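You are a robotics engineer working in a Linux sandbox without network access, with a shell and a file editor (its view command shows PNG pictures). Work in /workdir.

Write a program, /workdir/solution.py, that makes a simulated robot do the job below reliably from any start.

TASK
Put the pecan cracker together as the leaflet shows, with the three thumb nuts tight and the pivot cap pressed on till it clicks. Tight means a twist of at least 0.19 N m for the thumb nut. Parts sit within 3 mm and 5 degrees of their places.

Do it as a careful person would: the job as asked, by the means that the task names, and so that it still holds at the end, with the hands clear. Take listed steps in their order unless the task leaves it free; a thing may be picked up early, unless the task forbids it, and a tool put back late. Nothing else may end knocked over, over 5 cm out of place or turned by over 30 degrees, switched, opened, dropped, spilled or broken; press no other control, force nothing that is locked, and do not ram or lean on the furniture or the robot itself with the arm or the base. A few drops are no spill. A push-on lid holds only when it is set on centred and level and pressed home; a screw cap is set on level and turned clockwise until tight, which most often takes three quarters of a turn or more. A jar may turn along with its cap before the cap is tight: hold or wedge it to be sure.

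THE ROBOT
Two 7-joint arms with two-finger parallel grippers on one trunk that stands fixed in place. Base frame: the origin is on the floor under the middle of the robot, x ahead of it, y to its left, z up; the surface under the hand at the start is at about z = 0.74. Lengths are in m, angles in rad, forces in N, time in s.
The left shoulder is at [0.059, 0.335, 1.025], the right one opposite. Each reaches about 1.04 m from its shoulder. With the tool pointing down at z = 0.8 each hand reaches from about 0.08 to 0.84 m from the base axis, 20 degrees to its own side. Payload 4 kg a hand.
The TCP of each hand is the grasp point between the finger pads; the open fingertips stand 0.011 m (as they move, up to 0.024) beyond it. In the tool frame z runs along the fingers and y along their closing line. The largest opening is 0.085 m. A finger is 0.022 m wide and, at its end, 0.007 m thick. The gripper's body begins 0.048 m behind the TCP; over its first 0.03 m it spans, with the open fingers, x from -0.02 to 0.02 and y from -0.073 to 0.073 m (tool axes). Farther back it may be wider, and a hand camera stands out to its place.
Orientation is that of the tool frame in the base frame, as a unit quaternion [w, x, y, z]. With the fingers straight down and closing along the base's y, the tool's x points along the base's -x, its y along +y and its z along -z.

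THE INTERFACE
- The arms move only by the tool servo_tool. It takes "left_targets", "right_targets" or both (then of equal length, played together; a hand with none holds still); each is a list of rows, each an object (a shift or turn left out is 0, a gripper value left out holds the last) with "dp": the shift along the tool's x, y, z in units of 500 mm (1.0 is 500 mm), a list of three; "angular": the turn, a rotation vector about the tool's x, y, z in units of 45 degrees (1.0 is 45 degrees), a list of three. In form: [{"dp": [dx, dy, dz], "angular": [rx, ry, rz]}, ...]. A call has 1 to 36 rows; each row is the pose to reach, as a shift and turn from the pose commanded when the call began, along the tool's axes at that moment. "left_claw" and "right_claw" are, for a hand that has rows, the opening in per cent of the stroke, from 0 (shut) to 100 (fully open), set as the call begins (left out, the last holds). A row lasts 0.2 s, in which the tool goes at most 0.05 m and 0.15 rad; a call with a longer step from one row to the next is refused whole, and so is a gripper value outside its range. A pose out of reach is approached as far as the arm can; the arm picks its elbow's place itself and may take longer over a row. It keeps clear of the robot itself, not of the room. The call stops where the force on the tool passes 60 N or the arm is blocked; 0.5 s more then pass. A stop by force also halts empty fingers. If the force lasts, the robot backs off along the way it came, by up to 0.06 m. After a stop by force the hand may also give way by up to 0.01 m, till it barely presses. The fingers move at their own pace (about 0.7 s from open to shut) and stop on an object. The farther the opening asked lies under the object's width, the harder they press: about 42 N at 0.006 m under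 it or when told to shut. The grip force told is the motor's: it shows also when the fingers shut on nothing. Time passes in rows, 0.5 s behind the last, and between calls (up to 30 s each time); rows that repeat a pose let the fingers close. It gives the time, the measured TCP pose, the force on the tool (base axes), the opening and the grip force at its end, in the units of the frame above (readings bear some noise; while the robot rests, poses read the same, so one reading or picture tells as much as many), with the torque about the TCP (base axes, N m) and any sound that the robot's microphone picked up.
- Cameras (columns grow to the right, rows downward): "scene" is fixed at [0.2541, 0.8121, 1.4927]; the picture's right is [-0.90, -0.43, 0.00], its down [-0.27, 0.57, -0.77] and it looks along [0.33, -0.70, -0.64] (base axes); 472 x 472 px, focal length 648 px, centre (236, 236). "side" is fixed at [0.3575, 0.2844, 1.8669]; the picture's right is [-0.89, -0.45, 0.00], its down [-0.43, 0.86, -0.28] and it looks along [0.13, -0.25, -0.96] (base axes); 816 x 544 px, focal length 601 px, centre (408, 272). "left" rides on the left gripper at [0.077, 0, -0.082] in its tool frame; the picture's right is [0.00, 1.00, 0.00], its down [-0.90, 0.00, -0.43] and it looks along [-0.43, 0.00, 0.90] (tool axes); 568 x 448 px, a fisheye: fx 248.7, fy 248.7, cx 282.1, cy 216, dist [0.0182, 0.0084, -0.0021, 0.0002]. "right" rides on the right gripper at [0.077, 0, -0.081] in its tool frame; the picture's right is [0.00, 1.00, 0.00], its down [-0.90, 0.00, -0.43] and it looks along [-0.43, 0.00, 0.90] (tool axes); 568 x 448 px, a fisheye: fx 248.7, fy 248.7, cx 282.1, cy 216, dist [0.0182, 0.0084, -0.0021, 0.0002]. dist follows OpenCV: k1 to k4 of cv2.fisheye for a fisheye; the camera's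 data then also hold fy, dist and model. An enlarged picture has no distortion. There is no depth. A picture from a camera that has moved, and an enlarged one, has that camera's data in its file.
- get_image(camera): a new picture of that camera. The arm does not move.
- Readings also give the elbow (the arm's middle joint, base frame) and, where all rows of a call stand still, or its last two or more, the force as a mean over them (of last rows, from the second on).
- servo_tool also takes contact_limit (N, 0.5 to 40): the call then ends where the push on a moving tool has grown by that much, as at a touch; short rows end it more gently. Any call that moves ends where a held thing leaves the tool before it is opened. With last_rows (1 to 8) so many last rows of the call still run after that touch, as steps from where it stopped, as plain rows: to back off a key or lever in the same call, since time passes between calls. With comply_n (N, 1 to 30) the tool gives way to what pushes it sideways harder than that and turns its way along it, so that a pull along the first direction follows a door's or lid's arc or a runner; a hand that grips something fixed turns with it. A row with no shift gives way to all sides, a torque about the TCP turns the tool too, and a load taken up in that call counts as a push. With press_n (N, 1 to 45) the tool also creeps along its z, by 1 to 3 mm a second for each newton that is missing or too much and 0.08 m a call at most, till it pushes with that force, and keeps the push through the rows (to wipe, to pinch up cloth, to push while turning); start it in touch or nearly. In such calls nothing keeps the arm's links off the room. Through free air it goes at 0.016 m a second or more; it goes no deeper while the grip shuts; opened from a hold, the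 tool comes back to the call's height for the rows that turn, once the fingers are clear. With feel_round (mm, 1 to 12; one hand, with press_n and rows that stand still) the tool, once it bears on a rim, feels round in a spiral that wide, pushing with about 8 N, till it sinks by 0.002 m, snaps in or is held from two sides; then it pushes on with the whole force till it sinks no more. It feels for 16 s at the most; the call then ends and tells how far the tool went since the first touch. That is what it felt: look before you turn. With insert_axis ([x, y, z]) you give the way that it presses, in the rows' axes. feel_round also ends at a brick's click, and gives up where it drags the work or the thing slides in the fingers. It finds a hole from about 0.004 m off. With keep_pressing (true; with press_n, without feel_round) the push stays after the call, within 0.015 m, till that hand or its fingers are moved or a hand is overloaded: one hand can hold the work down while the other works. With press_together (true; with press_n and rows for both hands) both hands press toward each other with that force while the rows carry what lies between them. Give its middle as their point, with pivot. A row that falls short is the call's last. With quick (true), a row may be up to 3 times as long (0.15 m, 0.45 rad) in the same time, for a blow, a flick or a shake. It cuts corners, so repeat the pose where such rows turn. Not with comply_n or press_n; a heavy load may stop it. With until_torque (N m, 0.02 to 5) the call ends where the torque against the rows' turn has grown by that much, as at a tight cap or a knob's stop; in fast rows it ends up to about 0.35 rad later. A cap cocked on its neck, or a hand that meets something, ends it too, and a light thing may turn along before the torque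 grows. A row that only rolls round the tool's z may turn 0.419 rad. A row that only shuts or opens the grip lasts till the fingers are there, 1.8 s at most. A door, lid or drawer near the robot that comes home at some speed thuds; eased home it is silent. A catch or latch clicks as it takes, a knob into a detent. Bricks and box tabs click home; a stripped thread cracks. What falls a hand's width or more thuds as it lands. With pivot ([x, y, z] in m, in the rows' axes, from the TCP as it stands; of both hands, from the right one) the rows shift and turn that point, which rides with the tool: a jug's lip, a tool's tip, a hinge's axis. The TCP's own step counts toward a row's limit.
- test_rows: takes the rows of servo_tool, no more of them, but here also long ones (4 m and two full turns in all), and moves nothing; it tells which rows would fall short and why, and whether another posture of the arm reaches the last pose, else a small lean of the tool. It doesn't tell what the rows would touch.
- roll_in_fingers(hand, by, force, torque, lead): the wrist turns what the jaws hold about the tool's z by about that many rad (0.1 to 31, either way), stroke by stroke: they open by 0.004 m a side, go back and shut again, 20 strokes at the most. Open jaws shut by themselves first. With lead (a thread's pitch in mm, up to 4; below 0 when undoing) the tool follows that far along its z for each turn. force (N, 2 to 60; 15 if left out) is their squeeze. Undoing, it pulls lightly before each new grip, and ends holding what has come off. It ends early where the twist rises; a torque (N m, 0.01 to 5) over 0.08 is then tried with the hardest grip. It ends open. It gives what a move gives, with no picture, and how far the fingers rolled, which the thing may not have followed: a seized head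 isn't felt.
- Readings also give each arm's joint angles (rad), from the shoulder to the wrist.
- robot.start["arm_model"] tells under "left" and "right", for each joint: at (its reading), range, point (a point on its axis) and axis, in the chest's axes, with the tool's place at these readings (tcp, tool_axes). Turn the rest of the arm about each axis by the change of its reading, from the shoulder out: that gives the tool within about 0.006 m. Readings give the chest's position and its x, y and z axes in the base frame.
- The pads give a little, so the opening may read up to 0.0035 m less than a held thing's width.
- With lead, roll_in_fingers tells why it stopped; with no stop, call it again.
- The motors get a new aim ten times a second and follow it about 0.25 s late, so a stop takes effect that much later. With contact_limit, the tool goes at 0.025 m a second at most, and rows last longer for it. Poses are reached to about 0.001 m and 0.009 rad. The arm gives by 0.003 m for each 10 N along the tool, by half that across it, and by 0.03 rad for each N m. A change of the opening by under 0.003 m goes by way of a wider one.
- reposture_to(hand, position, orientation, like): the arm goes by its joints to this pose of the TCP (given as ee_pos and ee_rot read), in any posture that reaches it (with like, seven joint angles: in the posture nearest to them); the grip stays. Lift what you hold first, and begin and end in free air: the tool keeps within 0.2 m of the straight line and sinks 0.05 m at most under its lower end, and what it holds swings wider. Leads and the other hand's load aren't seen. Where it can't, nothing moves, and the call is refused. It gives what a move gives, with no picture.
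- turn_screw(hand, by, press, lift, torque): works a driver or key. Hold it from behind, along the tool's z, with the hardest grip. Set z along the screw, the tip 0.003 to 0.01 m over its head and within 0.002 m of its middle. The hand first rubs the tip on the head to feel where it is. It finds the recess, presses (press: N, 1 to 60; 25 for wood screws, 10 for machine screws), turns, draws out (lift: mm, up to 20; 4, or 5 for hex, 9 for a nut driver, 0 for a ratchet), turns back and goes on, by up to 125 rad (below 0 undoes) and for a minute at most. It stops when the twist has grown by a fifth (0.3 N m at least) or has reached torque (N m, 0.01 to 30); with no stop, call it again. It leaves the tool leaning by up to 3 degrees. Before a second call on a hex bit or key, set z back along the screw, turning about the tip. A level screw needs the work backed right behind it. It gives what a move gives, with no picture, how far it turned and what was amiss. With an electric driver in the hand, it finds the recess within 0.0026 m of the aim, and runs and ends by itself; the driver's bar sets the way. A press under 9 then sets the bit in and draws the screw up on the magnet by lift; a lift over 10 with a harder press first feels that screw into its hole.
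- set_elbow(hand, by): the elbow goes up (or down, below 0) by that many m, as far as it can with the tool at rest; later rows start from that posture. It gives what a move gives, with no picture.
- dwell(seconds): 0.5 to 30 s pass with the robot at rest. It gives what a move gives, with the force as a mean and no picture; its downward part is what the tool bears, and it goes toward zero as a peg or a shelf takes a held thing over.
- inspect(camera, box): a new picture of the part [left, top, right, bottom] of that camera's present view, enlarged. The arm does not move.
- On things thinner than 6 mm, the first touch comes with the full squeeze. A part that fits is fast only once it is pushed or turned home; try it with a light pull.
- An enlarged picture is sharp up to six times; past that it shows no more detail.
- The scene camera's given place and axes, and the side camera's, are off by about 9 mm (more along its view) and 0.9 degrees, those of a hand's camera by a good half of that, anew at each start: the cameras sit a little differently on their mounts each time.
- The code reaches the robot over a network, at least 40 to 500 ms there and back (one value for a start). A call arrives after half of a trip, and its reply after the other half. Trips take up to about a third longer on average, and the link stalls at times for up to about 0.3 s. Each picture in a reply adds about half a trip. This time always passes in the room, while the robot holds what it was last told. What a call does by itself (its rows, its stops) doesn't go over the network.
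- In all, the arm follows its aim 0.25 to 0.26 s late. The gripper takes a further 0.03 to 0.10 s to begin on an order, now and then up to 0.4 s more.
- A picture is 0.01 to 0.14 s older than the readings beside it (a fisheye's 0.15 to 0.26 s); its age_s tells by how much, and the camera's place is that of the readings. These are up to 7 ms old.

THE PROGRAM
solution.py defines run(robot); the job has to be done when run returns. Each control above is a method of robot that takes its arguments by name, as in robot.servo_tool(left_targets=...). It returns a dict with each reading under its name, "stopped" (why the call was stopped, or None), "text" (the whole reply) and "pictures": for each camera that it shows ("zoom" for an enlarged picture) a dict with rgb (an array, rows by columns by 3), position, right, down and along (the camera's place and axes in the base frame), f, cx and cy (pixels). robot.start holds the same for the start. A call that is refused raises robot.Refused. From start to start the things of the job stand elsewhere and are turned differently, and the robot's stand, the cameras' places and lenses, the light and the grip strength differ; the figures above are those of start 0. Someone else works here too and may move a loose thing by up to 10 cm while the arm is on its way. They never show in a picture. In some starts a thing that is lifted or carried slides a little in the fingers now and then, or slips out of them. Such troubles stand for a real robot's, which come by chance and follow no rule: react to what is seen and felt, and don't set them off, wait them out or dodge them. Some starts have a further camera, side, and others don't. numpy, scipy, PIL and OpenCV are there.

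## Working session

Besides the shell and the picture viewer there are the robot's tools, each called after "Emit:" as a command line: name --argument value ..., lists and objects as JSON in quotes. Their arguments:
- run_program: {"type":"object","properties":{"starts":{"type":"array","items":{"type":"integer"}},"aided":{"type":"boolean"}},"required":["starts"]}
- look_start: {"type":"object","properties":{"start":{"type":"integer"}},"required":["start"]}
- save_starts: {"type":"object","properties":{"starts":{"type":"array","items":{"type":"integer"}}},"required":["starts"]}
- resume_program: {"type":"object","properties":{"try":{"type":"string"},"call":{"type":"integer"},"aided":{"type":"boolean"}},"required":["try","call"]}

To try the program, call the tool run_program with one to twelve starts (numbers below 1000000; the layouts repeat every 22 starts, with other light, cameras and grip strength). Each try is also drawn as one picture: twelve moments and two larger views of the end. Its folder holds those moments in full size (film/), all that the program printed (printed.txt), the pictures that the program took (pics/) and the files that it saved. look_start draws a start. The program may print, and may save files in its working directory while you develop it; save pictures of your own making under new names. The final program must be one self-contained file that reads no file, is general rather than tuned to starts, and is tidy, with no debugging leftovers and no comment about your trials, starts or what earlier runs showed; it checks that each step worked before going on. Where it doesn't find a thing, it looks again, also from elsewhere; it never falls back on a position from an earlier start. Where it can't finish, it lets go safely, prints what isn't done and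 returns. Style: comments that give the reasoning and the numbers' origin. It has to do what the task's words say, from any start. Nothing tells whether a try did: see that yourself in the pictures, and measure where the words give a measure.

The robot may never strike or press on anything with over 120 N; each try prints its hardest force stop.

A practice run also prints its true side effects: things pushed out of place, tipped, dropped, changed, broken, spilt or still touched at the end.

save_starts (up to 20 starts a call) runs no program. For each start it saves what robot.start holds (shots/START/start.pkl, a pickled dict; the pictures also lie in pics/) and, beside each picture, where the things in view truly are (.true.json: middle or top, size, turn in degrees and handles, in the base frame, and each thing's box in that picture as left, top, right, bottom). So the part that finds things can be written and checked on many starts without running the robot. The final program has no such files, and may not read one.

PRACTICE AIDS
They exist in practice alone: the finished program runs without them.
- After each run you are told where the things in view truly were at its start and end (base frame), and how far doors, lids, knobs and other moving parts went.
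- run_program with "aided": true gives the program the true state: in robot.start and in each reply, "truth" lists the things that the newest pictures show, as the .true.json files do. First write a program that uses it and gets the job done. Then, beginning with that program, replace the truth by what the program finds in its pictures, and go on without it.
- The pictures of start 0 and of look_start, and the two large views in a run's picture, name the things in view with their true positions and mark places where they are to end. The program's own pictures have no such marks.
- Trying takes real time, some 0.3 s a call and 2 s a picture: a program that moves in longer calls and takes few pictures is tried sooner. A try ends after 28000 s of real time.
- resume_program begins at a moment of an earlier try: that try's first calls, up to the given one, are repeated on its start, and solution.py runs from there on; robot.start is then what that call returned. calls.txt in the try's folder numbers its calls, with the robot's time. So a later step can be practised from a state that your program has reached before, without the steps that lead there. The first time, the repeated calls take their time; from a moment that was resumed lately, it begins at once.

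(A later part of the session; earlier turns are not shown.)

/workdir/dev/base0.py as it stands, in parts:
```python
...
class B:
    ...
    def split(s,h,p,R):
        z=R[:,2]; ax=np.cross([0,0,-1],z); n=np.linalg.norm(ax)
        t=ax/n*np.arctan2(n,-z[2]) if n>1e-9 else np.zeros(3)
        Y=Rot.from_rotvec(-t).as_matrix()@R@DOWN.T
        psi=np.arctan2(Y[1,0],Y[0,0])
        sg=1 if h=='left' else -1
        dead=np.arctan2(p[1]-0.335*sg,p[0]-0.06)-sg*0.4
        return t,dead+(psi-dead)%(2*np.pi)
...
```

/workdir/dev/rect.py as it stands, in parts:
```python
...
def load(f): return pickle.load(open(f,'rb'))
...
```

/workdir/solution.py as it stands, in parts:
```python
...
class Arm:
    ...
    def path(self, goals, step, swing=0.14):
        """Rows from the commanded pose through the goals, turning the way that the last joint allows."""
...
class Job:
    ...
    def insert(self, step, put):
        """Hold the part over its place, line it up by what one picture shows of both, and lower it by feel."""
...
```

Emit:
run_program --starts '[501,502,503,504,505,507,508,509,510,511]' --aided true

```text
start 501: the program crashed; ended at 560 s after 214 calls; force stops 0; side effects: none; picture: runs/042_start501/film.png
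truly, at the start (base frame, m): cracker bed middle [0.406, 0.123, 0.769], turned 66.0 degrees; anvil block middle [0.578, -0.016, 0.753], turned 25.0 degrees; ram middle [0.678, -0.146, 0.76], turned 49.0 degrees; keeper plate middle [0.681, 0.077, 0.745], turned 178.0 degrees; cracker lever middle [0.776, -0.127, 0.76], turned 83.0 degrees; connecting bar middle [0.533, -0.213, 0.745], turned -33.0 degrees; shell guard middle [0.698, 0.205, 0.76], turned -60.0 degrees; thumb nut middle [0.44, -0.337, 0.747], turned 135.0 degrees; thumb nut middle [0.666, -0.362, 0.747], turned 53.0 degrees; thumb nut middle [0.446, -0.43, 0.747], turned 72.0 degrees; pivot cap middle [0.638, -0.457, 0.748], turned 145.0 degrees; parts tray middle [0.55, -0.39, 0.745], turned -90.0 degrees
truly, at the end (base frame, m): cracker bed middle [0.406, 0.123, 0.769], turned 66.0 degrees; anvil block middle [0.385, -0.09, 0.753], turned -79.0 degrees; ram middle [0.498, 0.106, 0.75], turned 68.0 degrees; keeper plate middle [0.447, 0.15, 0.759], turned 70.0 degrees; cracker lever middle [0.469, 0.247, 0.768], turned 74.0 degrees; connecting bar middle [0.382, 0.199, 0.759], turned 68.0 degrees; shell guard middle [0.547, 0.033, 0.763], turned -99.0 degrees; thumb nut middle [0.28, -0.048, 0.747], turned 124.0 degrees; thumb nut middle [0.328, 0.208, 0.747], turned 171.0 degrees; thumb nut middle [0.379, 0.094, 0.761], turned 140.0 degrees; pivot cap middle [0.661, -0.408, 0.748], turned 141.0 degrees; parts tray middle [0.55, -0.39, 0.745], turned -90.0 degrees
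Traceback (most recent call last):
  File "solution.py", line 1657, in run
    if robot.start.get('truth'): raise SystemError('practice rig')
                                 ^^^^^^^^^^^^^^^^^^^^^^^^^^^^^^^^^
SystemError: practice rig

start 502: the program crashed; ended at 519 s after 183 calls; force stops 0; side effects: none; picture: runs/042_start502/film.png
truly, at the start (base frame, m): cracker bed middle [0.51, -0.008, 0.769], turned -8.0 degrees; anvil block middle [0.558, 0.276, 0.753], turned -134.0 degrees; ram middle [0.67, 0.203, 0.76], turned -176.0 degrees; keeper plate middle [0.774, -0.01, 0.745], turned 172.0 degrees; cracker lever middle [0.754, -0.258, 0.76], turned -88.0 degrees; connecting bar middle [0.67, -0.233, 0.745], turned 44.0 degrees; shell guard middle [0.419, 0.132, 0.76], turned -36.0 degrees; thumb nut middle [0.781, -0.111, 0.747], turned -14.0 degrees; thumb nut middle [0.363, -0.217, 0.747], turned 64.0 degrees; thumb nut middle [0.64, -0.326, 0.747], turned -171.0 degrees; pivot cap middle [0.706, -0.065, 0.748], turned 35.0 degrees; parts tray middle [0.55, -0.29, 0.745], turned -90.0 degrees
truly, at the end (base frame, m): cracker bed middle [0.51, -0.008, 0.769], turned -8.0 degrees; anvil block middle [0.406, 0.019, 0.767], turned -9.0 degrees; ram middle [0.504, 0.005, 0.774], turned -8.0 degrees; keeper plate middle [0.502, 0.006, 0.78], turned 171.0 degrees; cracker lever middle [0.752, -0.318, 0.76], turned -89.0 degrees; connecting bar middle [0.585, -0.068, 0.759], turned -13.0 degrees; shell guard middle [0.437, 0.196, 0.763], turned -81.0 degrees; thumb nut middle [0.506, 0.033, 0.798], turned 97.0 degrees; thumb nut middle [0.4, 0.02, 0.793], turned -64.0 degrees; thumb nut middle [0.498, -0.023, 0.798],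 turned -16.0 degrees; pivot cap middle [0.794, -0.049, 0.748], turned 32.0 degrees; parts tray middle [0.55, -0.29, 0.745], turned -90.0 degrees
Traceback (most recent call last):
  File "solution.py", line 1657, in run
    if robot.start.get('truth'): raise SystemError('practice rig')
                                 ^^^^^^^^^^^^^^^^^^^^^^^^^^^^^^^^^
SystemError: practice rig

start 503: the program crashed; ended at 476 s after 177 calls; force stops 0; side effects: none; picture: runs/042_start503/film.png
truly, at the start (base frame, m): cracker bed middle [0.65, -0.096, 0.769], turned -178.0 degrees; anvil block middle [0.459, 0.088, 0.753], turned -104.0 degrees; ram middle [0.742, 0.031, 0.76], turned 26.0 degrees; keeper plate middle [0.637, 0.116, 0.745], turned 90.0 degrees; cracker lever middle [0.785, -0.413, 0.76], turned -15.0 degrees; connecting bar middle [0.59, -0.474, 0.745], turned -9.0 degrees; shell guard middle [0.621, 0.236, 0.76], turned 35.0 degrees; thumb nut middle [0.594, -0.309, 0.747], turned 36.0 degrees; thumb nut middle [0.669, -0.199, 0.747], turned 139.0 degrees; thumb nut middle [0.756, -0.317, 0.747], turned -45.0 degrees; pivot cap middle [0.472, -0.259, 0.752], turned 148.0 degrees; parts tray middle [0.426, -0.303, 0.745], turned -103.0 degrees
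truly, at the end (base frame, m): cracker bed middle [0.65, -0.096, 0.769], turned -178.0 degrees; anvil block middle [0.704, -0.104, 0.769], turned -163.0 degrees; ram middle [0.58, -0.102, 0.774], turned -179.0 degrees; keeper plate middle [0.614, -0.035, 0.757], turned 2.0 degrees; cracker lever middle [0.564, -0.199, 0.76], turned -167.0 degrees; connecting bar middle [0.667, -0.18, 0.758], turned -168.0 degrees; shell guard middle [0.678, 0.099, 0.76], turned 22.0 degrees; thumb nut middle [0.594, -0.309, 0.747], turned 36.0 degrees; thumb nut middle [0.612, -0.196, 0.747], turned 142.0 degrees; thumb nut middle [0.756, -0.317, 0.747], turned -45.0 degrees; pivot cap middle [0.53, -0.171, 0.75], turned 158.0 degrees; leaflet middle [0.936, -0.099, 0.873], turned -89.0 degrees; parts tray middle [0.431, -0.31, 0.745], turned -101.0 degrees
Traceback (most recent call last):
  File "solution.py", line 1657, in run
    if robot.start.get('truth'): raise SystemError('practice rig')
                                 ^^^^^^^^^^^^^^^^^^^^^^^^^^^^^^^^^
SystemError: practice rig

start 504: the program crashed; ended at 517 s after 199 calls; force stops 0; side effects: none; picture: runs/042_start504/film.png
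truly, at the start (base frame, m): cracker bed middle [0.642, 0.1, 0.769], turned 166.0 degrees; anvil block middle [0.756, 0.232, 0.753], turned -95.0 degrees; ram middle [0.86, 0.279, 0.76], turned 139.0 degrees; keeper plate middle [0.642, 0.278, 0.745], turned 109.0 degrees; cracker lever middle [0.442, -0.107, 0.76], turned 143.0 degrees; connecting bar middle [0.652, -0.197, 0.745], turned 51.0 degrees; shell guard middle [0.492, 0.272, 0.76], turned -73.0 degrees; thumb nut middle [0.669, -0.283, 0.747], turned 105.0 degrees; thumb nut middle [0.758, -0.289, 0.747], turned -153.0 degrees; thumb nut middle [0.728, -0.354, 0.747], turned 8.0 degrees; pivot cap middle [0.587, -0.415, 0.748], turned 128.0 degrees; parts tray middle [0.55, -0.29, 0.745], turned -90.0 degrees
truly, at the end (base frame, m): cracker bed middle [0.642, 0.1, 0.769], turned 166.0 degrees; anvil block middle [0.743, 0.063, 0.767], turned 166.0 degrees; ram middle [0.609, 0.159, 0.764], turned 152.0 degrees; keeper plate middle [0.633, 0.108, 0.779], turned 164.0 degrees; cracker lever middle [0.528, 0.11, 0.784], turned 176.0 degrees; connecting bar middle [0.572, 0.018, 0.745], turned 161.0 degrees; shell guard middle [0.717, 0.224, 0.76], turned -24.0 degrees; thumb nut middle [0.691, -0.056, 0.747], turned -162.0 degrees; thumb nut middle [0.749, 0.061, 0.793], turned -68.0 degrees; thumb nut middle [0.63, 0.093, 0.792], turned 127.0 degrees; pivot cap middle [0.589, -0.499, 0.748], turned 124.0 degrees; leaflet middle [0.924, -0.005, 0.873], turned -94.0 degrees; parts tray middle [0.55, -0.29, 0.745], turned -90.0 degrees
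Traceback (most recent call last):
  File "solution.py", line 1657, in run
    if robot.start.get('truth'): raise SystemError('practice rig')
                                 ^^^^^^^^^^^^^^^^^^^^^^^^^^^^^^^^^
SystemError: practice rig

start 505: the program crashed; ended at 521 s after 189 calls; force stops 0; side effects: none; picture: runs/042_start505/film.png
truly, at the start (base frame, m): cracker bed middle [0.45, 0.038, 0.769], turned 79.0 degrees; anvil block middle [0.711, 0.074, 0.753], turned -89.0 degrees; ram middle [0.697, 0.241, 0.76], turned -37.0 degrees; keeper plate middle [0.784, 0.229, 0.745], turned -27.0 degrees; cracker lever middle [0.728, -0.129, 0.76], turned -164.0 degrees; connecting bar middle [0.621, 0.061, 0.745], turned -174.0 degrees; shell guard middle [0.578, 0.286, 0.76], turned -120.0 degrees; thumb nut middle [0.745, -0.4, 0.747], turned 119.0 degrees; thumb nut middle [0.412, -0.254, 0.747], turned -97.0 degrees; thumb nut middle [0.697, -0.007, 0.747], turned -21.0 degrees; pivot cap middle [0.744, -0.291, 0.748], turned 109.0 degrees; parts tray middle [0.55, -0.29, 0.745], turned -90.0 degrees
truly, at the end (base frame, m): cracker bed middle [0.449, 0.038, 0.769], turned 79.0 degrees; anvil block middle [0.417, -0.065, 0.767], turned 79.0 degrees; ram middle [0.437, 0.032, 0.774], turned 79.0 degrees; keeper plate middle [0.497, 0.069, 0.759], turned 44.0 degrees; cracker lever middle [0.579, 0.176, 0.765], turned 65.0 degrees; connecting bar middle [0.469, 0.14, 0.767], turned 78.0 degrees; shell guard middle [0.562, 0.296, 0.76], turned -145.0 degrees; thumb nut middle [0.535, -0.046, 0.747], turned 15.0 degrees; thumb nut middle [0.416, -0.071, 0.793], turned 80.0 degrees; thumb nut middle [0.37, 0.12, 0.747],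 turned 65.0 degrees; pivot cap middle [0.502, 0.07, 0.772], turned 140.0 degrees; parts tray middle [0.55, -0.29, 0.745], turned -90.0 degrees
Traceback (most recent call last):
  File "solution.py", line 1657, in run
    if robot.start.get('truth'): raise SystemError('practice rig')
                                 ^^^^^^^^^^^^^^^^^^^^^^^^^^^^^^^^^
SystemError: practice rig

start 507: the program crashed; ended at 490 s after 202 calls; force stops 0; side effects: none; picture: runs/042_start507/film.png
truly, at the start (base frame, m): cracker bed middle [0.699, 0.019, 0.769], turned -85.0 degrees; anvil block middle [0.574, 0.277, 0.753], turned -167.0 degrees; ram middle [0.893, 0.379, 0.76], turned 128.0 degrees; keeper plate middle [0.637, 0.37, 0.745], turned 144.0 degrees; cracker lever middle [0.753, -0.239, 0.76], turned -83.0 degrees; connecting bar middle [0.476, -0.115, 0.745], turned -118.0 degrees; shell guard middle [0.786, 0.304, 0.76], turned 94.0 degrees; thumb nut middle [0.592, -0.091, 0.747], turned -50.0 degrees; thumb nut middle [0.45, -0.295, 0.747], turned 175.0 degrees; thumb nut middle [0.74, -0.387, 0.747], turned 137.0 degrees; pivot cap middle [0.66, -0.319, 0.748], turned 56.0 degrees; parts tray middle [0.55, -0.29, 0.745], turned -90.0 degrees
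truly, at the end (base frame, m): cracker bed middle [0.699, 0.019, 0.769], turned -85.0 degrees; anvil block middle [0.702, 0.127, 0.767], turned -85.0 degrees; ram middle [0.71, 0.028, 0.774], turned -85.0 degrees; keeper plate middle [0.71, 0.031, 0.78], turned 95.0 degrees; cracker lever middle [0.715, -0.224, 0.76], turned -95.0 degrees; connecting bar middle [0.707, -0.079, 0.759], turned -83.0 degrees; shell guard middle [0.53, 0.027, 0.76], turned -89.0 degrees; thumb nut middle [0.701, 0.133, 0.793], turned 3.0 degrees; thumb nut middle [0.682, 0.028, 0.798], turned -30.0 degrees; thumb nut middle [0.738, 0.033, 0.798], turned -126.0 degrees; pivot cap middle [0.661, -0.103, 0.762], turned -92.0 degrees; leaflet middle [0.92, 0.016, 0.873], turned -86.0 degrees; parts tray middle [0.55, -0.29, 0.745], turned -90.0 degrees
Traceback (most recent call last):
  File "solution.py", line 1657, in run
    if robot.start.get('truth'): raise SystemError('practice rig')
                                 ^^^^^^^^^^^^^^^^^^^^^^^^^^^^^^^^^
SystemError: practice rig

start 508: the program crashed; ended at 508 s after 204 calls; force stops 0; side effects: none; picture: runs/042_start508/film.png
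truly, at the start (base frame, m): cracker bed middle [0.639, -0.072, 0.769], turned 176.0 degrees; anvil block middle [0.819, 0.385, 0.753], turned -150.0 degrees; ram middle [0.674, 0.089, 0.76], turned -107.0 degrees; keeper plate middle [0.71, 0.207, 0.745], turned 34.0 degrees; cracker lever middle [0.762, -0.338, 0.76], turned -154.0 degrees; connecting bar middle [0.48, -0.429, 0.745], turned 18.0 degrees; shell guard middle [0.723, 0.338, 0.76], turned 96.0 degrees; thumb nut middle [0.555, 0.043, 0.747], turned -120.0 degrees; thumb nut middle [0.343, -0.174, 0.747], turned 22.0 degrees; thumb nut middle [0.428, -0.043, 0.747], turned -87.0 degrees; pivot cap middle [0.715, -0.188, 0.748], turned -46.0 degrees; parts tray middle [0.55, -0.29, 0.745], turned -90.0 degrees
truly, at the end (base frame, m): cracker bed middle [0.639, -0.072, 0.769], turned 176.0 degrees; anvil block middle [0.744, -0.092, 0.767], turned 176.0 degrees; ram middle [0.645, -0.085, 0.774], turned 176.0 degrees; keeper plate middle [0.617, -0.159, 0.753], turned -15.0 degrees; cracker lever middle [0.514, -0.066, 0.79], turned 177.0 degrees; connecting bar middle [0.536, -0.165, 0.749], turned 149.0 degrees; shell guard middle [0.698, -0.088, 0.774], turned 176.0 degrees; thumb nut middle [0.751, -0.092, 0.793], turned 178.0 degrees; thumb nut middle [0.623, 0.001, 0.753], turned 175.0 degrees; thumb nut middle [0.594, -0.09, 0.767], turned -38.0 degrees; pivot cap middle [0.601, -0.021, 0.762], turned 67.0 degrees; leaflet middle [0.941, -0.031, 0.873], turned -91.0 degrees; parts tray middle [0.55, -0.291, 0.745], turned -90.0 degrees
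Traceback (most recent call last):
  File "solution.py", line 1657, in run
    if robot.start.get('truth'): raise SystemError('practice rig')
                                 ^^^^^^^^^^^^^^^^^^^^^^^^^^^^^^^^^
SystemError: practice rig

start 509: the program crashed; ended at 550 s after 196 calls; force stops 0; side effects: none; picture: runs/042_start509/film.png
truly, at the start (base frame, m): cracker bed middle [0.648, 0.07, 0.769], turned -87.0 degrees; anvil block middle [0.458, 0.072, 0.753], turned 89.0 degrees; ram middle [0.555, 0.358, 0.76], turned 103.0 degrees; keeper plate middle [0.719, 0.332, 0.745], turned -137.0 degrees; cracker lever middle [0.765, -0.015, 0.76], turned -89.0 degrees; connecting bar middle [0.498, -0.08, 0.745], turned 93.0 degrees; shell guard middle [0.506, 0.174, 0.76], turned 142.0 degrees; thumb nut middle [0.677, -0.163, 0.747], turned -45.0 degrees; thumb nut middle [0.745, -0.348, 0.747], turned 72.0 degrees; thumb nut middle [0.859, -0.216, 0.747], turned -10.0 degrees; pivot cap middle [0.407, -0.042, 0.748], turned -64.0 degrees; parts tray middle [0.55, -0.29, 0.745], turned -90.0 degrees
truly, at the end (base frame, m): cracker bed middle [0.648, 0.07, 0.769], turned -87.0 degrees; anvil block middle [0.653, 0.178, 0.767], turned -87.0 degrees; ram middle [0.66, 0.078, 0.774], turned -88.0 degrees; keeper plate middle [0.716, 0.039, 0.762], turned -69.0 degrees; cracker lever middle [0.765, -0.016, 0.76], turned -91.0 degrees; connecting bar middle [0.559, 0.024, 0.745], turned -97.0 degrees; shell guard middle [0.466, 0.14, 0.76], turned -120.0 degrees; thumb nut middle [0.653, 0.184, 0.793], turned -32.0 degrees; thumb nut middle [0.613, -0.004, 0.761], turned -79.0 degrees; thumb nut middle [0.714, 0.048, 0.775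], turned 22.0 degrees; pivot cap middle [0.608, -0.031, 0.762], turned 106.0 degrees; leaflet middle [0.927, 0.047, 0.873], turned -86.0 degrees; parts tray middle [0.55, -0.29, 0.745], turned -90.0 degrees
Traceback (most recent call last):
  File "solution.py", line 1657, in run
    if robot.start.get('truth'): raise SystemError('practice rig')
                                 ^^^^^^^^^^^^^^^^^^^^^^^^^^^^^^^^^
SystemError: practice rig

start 510: the program crashed; ended at 600 s after 235 calls; force stops 0; side effects: none; picture: runs/042_start510/film.png
truly, at the start (base frame, m): cracker bed middle [0.66, 0.02, 0.769], turned -90.0 degrees; anvil block middle [0.488, 0.23, 0.753], turned -27.0 degrees; ram middle [0.668, 0.299, 0.76], turned 70.0 degrees; keeper plate middle [0.897, 0.319, 0.745], turned 74.0 degrees; cracker lever middle [0.729, -0.227, 0.76], turned -92.0 degrees; connecting bar middle [0.444, -0.26, 0.745], turned 107.0 degrees; shell guard middle [0.425, 0.124, 0.76], turned 84.0 degrees; thumb nut middle [0.763, -0.022, 0.747], turned -41.0 degrees; thumb nut middle [0.555, -0.025, 0.747], turned 49.0 degrees; thumb nut middle [0.587, -0.465, 0.747], turned -5.0 degrees; pivot cap middle [0.648, -0.315, 0.748], turned -78.0 degrees; parts tray middle [0.55, -0.29, 0.745], turned -90.0 degrees; leaflet middle [0.916, 0.022, 0.873], turned -93.0 degrees
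truly, at the end (base frame, m): cracker bed middle [0.66, 0.02, 0.769], turned -90.0 degrees; anvil block middle [0.672, 0.128, 0.767], turned -90.0 degrees; ram middle [0.671, 0.027, 0.774], turned -90.0 degrees; keeper plate middle [0.326, 0.065, 0.745], turned 43.0 degrees; cracker lever middle [0.727, -0.219, 0.76], turned -88.0 degrees; connecting bar middle [0.68, -0.068, 0.759], turned -90.0 degrees; shell guard middle [0.751, 0.074, 0.76], turned -83.0 degrees; thumb nut middle [0.672, 0.133, 0.793], turned -137.0 degrees; thumb nut middle [0.658, 0.075, 0.767], turned -91.0 degrees; thumb nut middle [0.715, -0.056, 0.761], turned -133.0 degrees; pivot cap middle [0.611, -0.098, 0.762], turned 113.0 degrees; leaflet middle [0.916, 0.022, 0.873], turned -93.0 degrees; parts tray middle [0.55, -0.29, 0.745], turned -90.0 degrees
Traceback (most recent call last):
  File "solution.py", line 1657, in run
    if robot.start.get('truth'): raise SystemError('practice rig')
                                 ^^^^^^^^^^^^^^^^^^^^^^^^^^^^^^^^^
SystemError: practice rig

start 511: the program crashed; ended at 552 s after 222 calls; force stops 0; side effects: none; picture: runs/042_start511/film.png
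truly, at the start (base frame, m): cracker bed middle [0.656, 0.026, 0.769], turned -89.0 degrees; anvil block middle [0.538, 0.273, 0.753], turned -173.0 degrees; ram middle [0.441, 0.156, 0.76], turned 91.0 degrees; keeper plate middle [0.706, 0.239, 0.745], turned -62.0 degrees; cracker lever middle [0.783, -0.362, 0.76], turned -9.0 degrees; connecting bar middle [0.711, -0.166, 0.745], turned -21.0 degrees; shell guard middle [0.885, 0.333, 0.76], turned 103.0 degrees; thumb nut middle [0.506, -0.02, 0.747], turned -16.0 degrees; thumb nut middle [0.542, -0.375, 0.747], turned -130.0 degrees; thumb nut middle [0.402, -0.204, 0.751], turned -133.0 degrees; pivot cap middle [0.441, -0.013, 0.748], turned 142.0 degrees; parts tray middle [0.425, -0.198, 0.745], turned -85.0 degrees
truly, at the end (base frame, m): cracker bed middle [0.656, 0.026, 0.769], turned -89.0 degrees; anvil block middle [0.787, 0.172, 0.755], turned -24.0 degrees; ram middle [0.563, 0.072, 0.757], turned -144.0 degrees; keeper plate middle [0.697, -0.026, 0.759], turned 64.0 degrees; cracker lever middle [0.58, -0.154, 0.767], turned -96.0 degrees; connecting bar middle [0.658, -0.036, 0.759], turned -32.0 degrees; shell guard middle [0.683, 0.017, 0.779], turned -106.0 degrees; thumb nut middle [0.677, 0.084, 0.761], turned -132.0 degrees; thumb nut middle [0.657, -0.062, 0.761], turned 150.0 degrees; thumb nut middle [0.304, 0.602, 0.753], turned -59.0 degrees; pivot cap middle [0.545, -0.012, 0.748], turned -152.0 degrees; leaflet middle [0.936, 0.011, 0.873], turned -90.0 degrees; parts tray middle [0.425, -0.198, 0.745], turned -85.0 degrees
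Traceback (most recent call last):
  File "solution.py", line 1657, in run
    if robot.start.get('truth'): raise SystemError('practice rig')
                                 ^^^^^^^^^^^^^^^^^^^^^^^^^^^^^^^^^
SystemError: practice rig
```

```bash
cd /workdir && cp out/final_041.py solution.py && cat > dev/d0.py <<'E'
import sys,pickle,glob,cv2,numpy as np
sys.path.insert(0,'/workdir')
D=[]
for f in sorted(glob.glob('/workdir/runs/042_*/rec.pkl')):
    R=pickle.load(open(f,'rb'))
    for d in R['drops']:
        d=dict(d,run=f.split('/')[-2][-3:],views=[R['views'][n] for n in d['views']]); D.append(d)
for k,d in enumerate(D): pickle.dump(d,open('/workdir/out/drop%02d.pkl'%k,'wb'))
for k,d in enumerate(D):
    t=d['truth']
    print(k,d['run'],d['name'],t and '%s z%d-%d d%d'%(t.get('tilt'),t['foot_top_z'][0]*1e3-740,t['foot_top_z'][1]*1e3-740,1e3*np.hypot(*(t['centre'][:2]-d['at'][:2]))),end=' | ' if k%4<3 else '\n')
E
python dev/d0.py; nproc
```

```text
0 501 anvil 180 z0-26 d96 | 1 501 nut 180 z0-15 d76 | 2 501 ram 90 z0-20 d65 | 3 501 keeper 180 z14-24 d43
4 501 nut 0 z14-29 d25 | 5 501 nut 0 z14-29 d61 | 6 501 lever 40 z-24-79 d27 | 7 501 bar 0 z14-24 d29
8 501 guard 90 z0-46 d144 | 9 502 cap 0 z0-16 d159 | 10 502 bar 0 z14-24 d28 | 11 502 guard 90 z0-46 d178
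12 503 anvil 90 z14-44 d39 | 13 503 ram 0 z14-54 d15 | 14 503 keeper 20 z0-35 d34 | 15 503 lever 20 z-14-56 d111
16 503 cap 90 z-3-23 d56 | 17 503 bar 18 z0-35 d43 | 18 503 guard 180 z0-40 d176 | 19 504 ram 90 z14-34 d25
20 504 keeper 2 z34-45 d20 | 21 504 nut 180 z0-15 d77 | 22 504 nut 2 z44-60 d27 | 23 504 lever 7 z13-76 d57
24 504 bar 0 z0-10 d87 | 25 504 guard 180 z0-40 d105 | 26 505 keeper 0 z14-24 d30 | 27 505 nut 0 z0-15 d48
28 505 nut 180 z0-15 d47 | 29 505 lever 17 z-4-54 d40 | 30 505 cap 0 z24-40 d20 | 31 505 bar 11 z14-39 d30
32 507 lever 0 z0-40 d73 | 33 507 cap 0 z14-30 d26 | 34 507 bar 0 z14-24 d31 | 35 507 guard 180 z0-40 d124
36 508 keeper 87 z0-44 d40 | 37 508 nut 62 z9-44 d25 | 38 508 nut 90 z-5-31 d23 | 39 508 lever 23 z15-85 d17
40 508 cap 0 z14-30 d27 | 41 508 bar 90 z0-19 d44 | 42 508 guard 0 z14-54 d28 | 43 509 keeper 175 z14-31 d26
44 509 nut 5 z26-44 d20 | 45 509 nut 0 z14-29 d30 | 46 509 cap 0 z14-30 d22 | 47 509 bar 180 z0-10 d66
48 509 guard 180 z0-40 d129 | 49 510 nut 90 z11-42 d46 | 50 510 nut 90 z11-42 d64 | 51 510 cap 0 z14-30 d25
52 510 bar 0 z14-24 d16 | 53 510 guard 180 z0-40 d55 | 54 511 anvil 90 z0-30 d68 | 55 511 nut 0 z14-29 d30
56 511 ram 90 z0-33 d59 | 57 511 keeper 180 z14-24 d20 | 58 511 nut 0 z14-29 d26 | 59 511 nut 0 z14-29 d26
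60 511 lever 26 z-6-59 d60 | 61 511 cap 180 z0-16 d75 | 62 511 bar 180 z14-24 d28 | 63 511 guard 13 z14-64 d19
2
```

```bash
cd /workdir; ls; cmp solution.py out/final_041.py && echo same; wc -l solution.py src/*.py; cat mk.sh
```

```text
__pycache__
dev
mk.sh
out
pics
runs
shots
solution.py
src
start0
same
  1529 solution.py
   243 src/p1.py
   322 src/p2.py
   200 src/p3.py
   157 src/p4.py
   607 src/p5.py
  3058 total
#!/bin/sh
cd /workdir; if [ "$1" = final ]; then cat src/p[1-5].py > solution.py; else cat src/p[1-5].py dev/log.py $1 > solution.py; fi; python -m py_compile solution.py && wc -l solution.py
```

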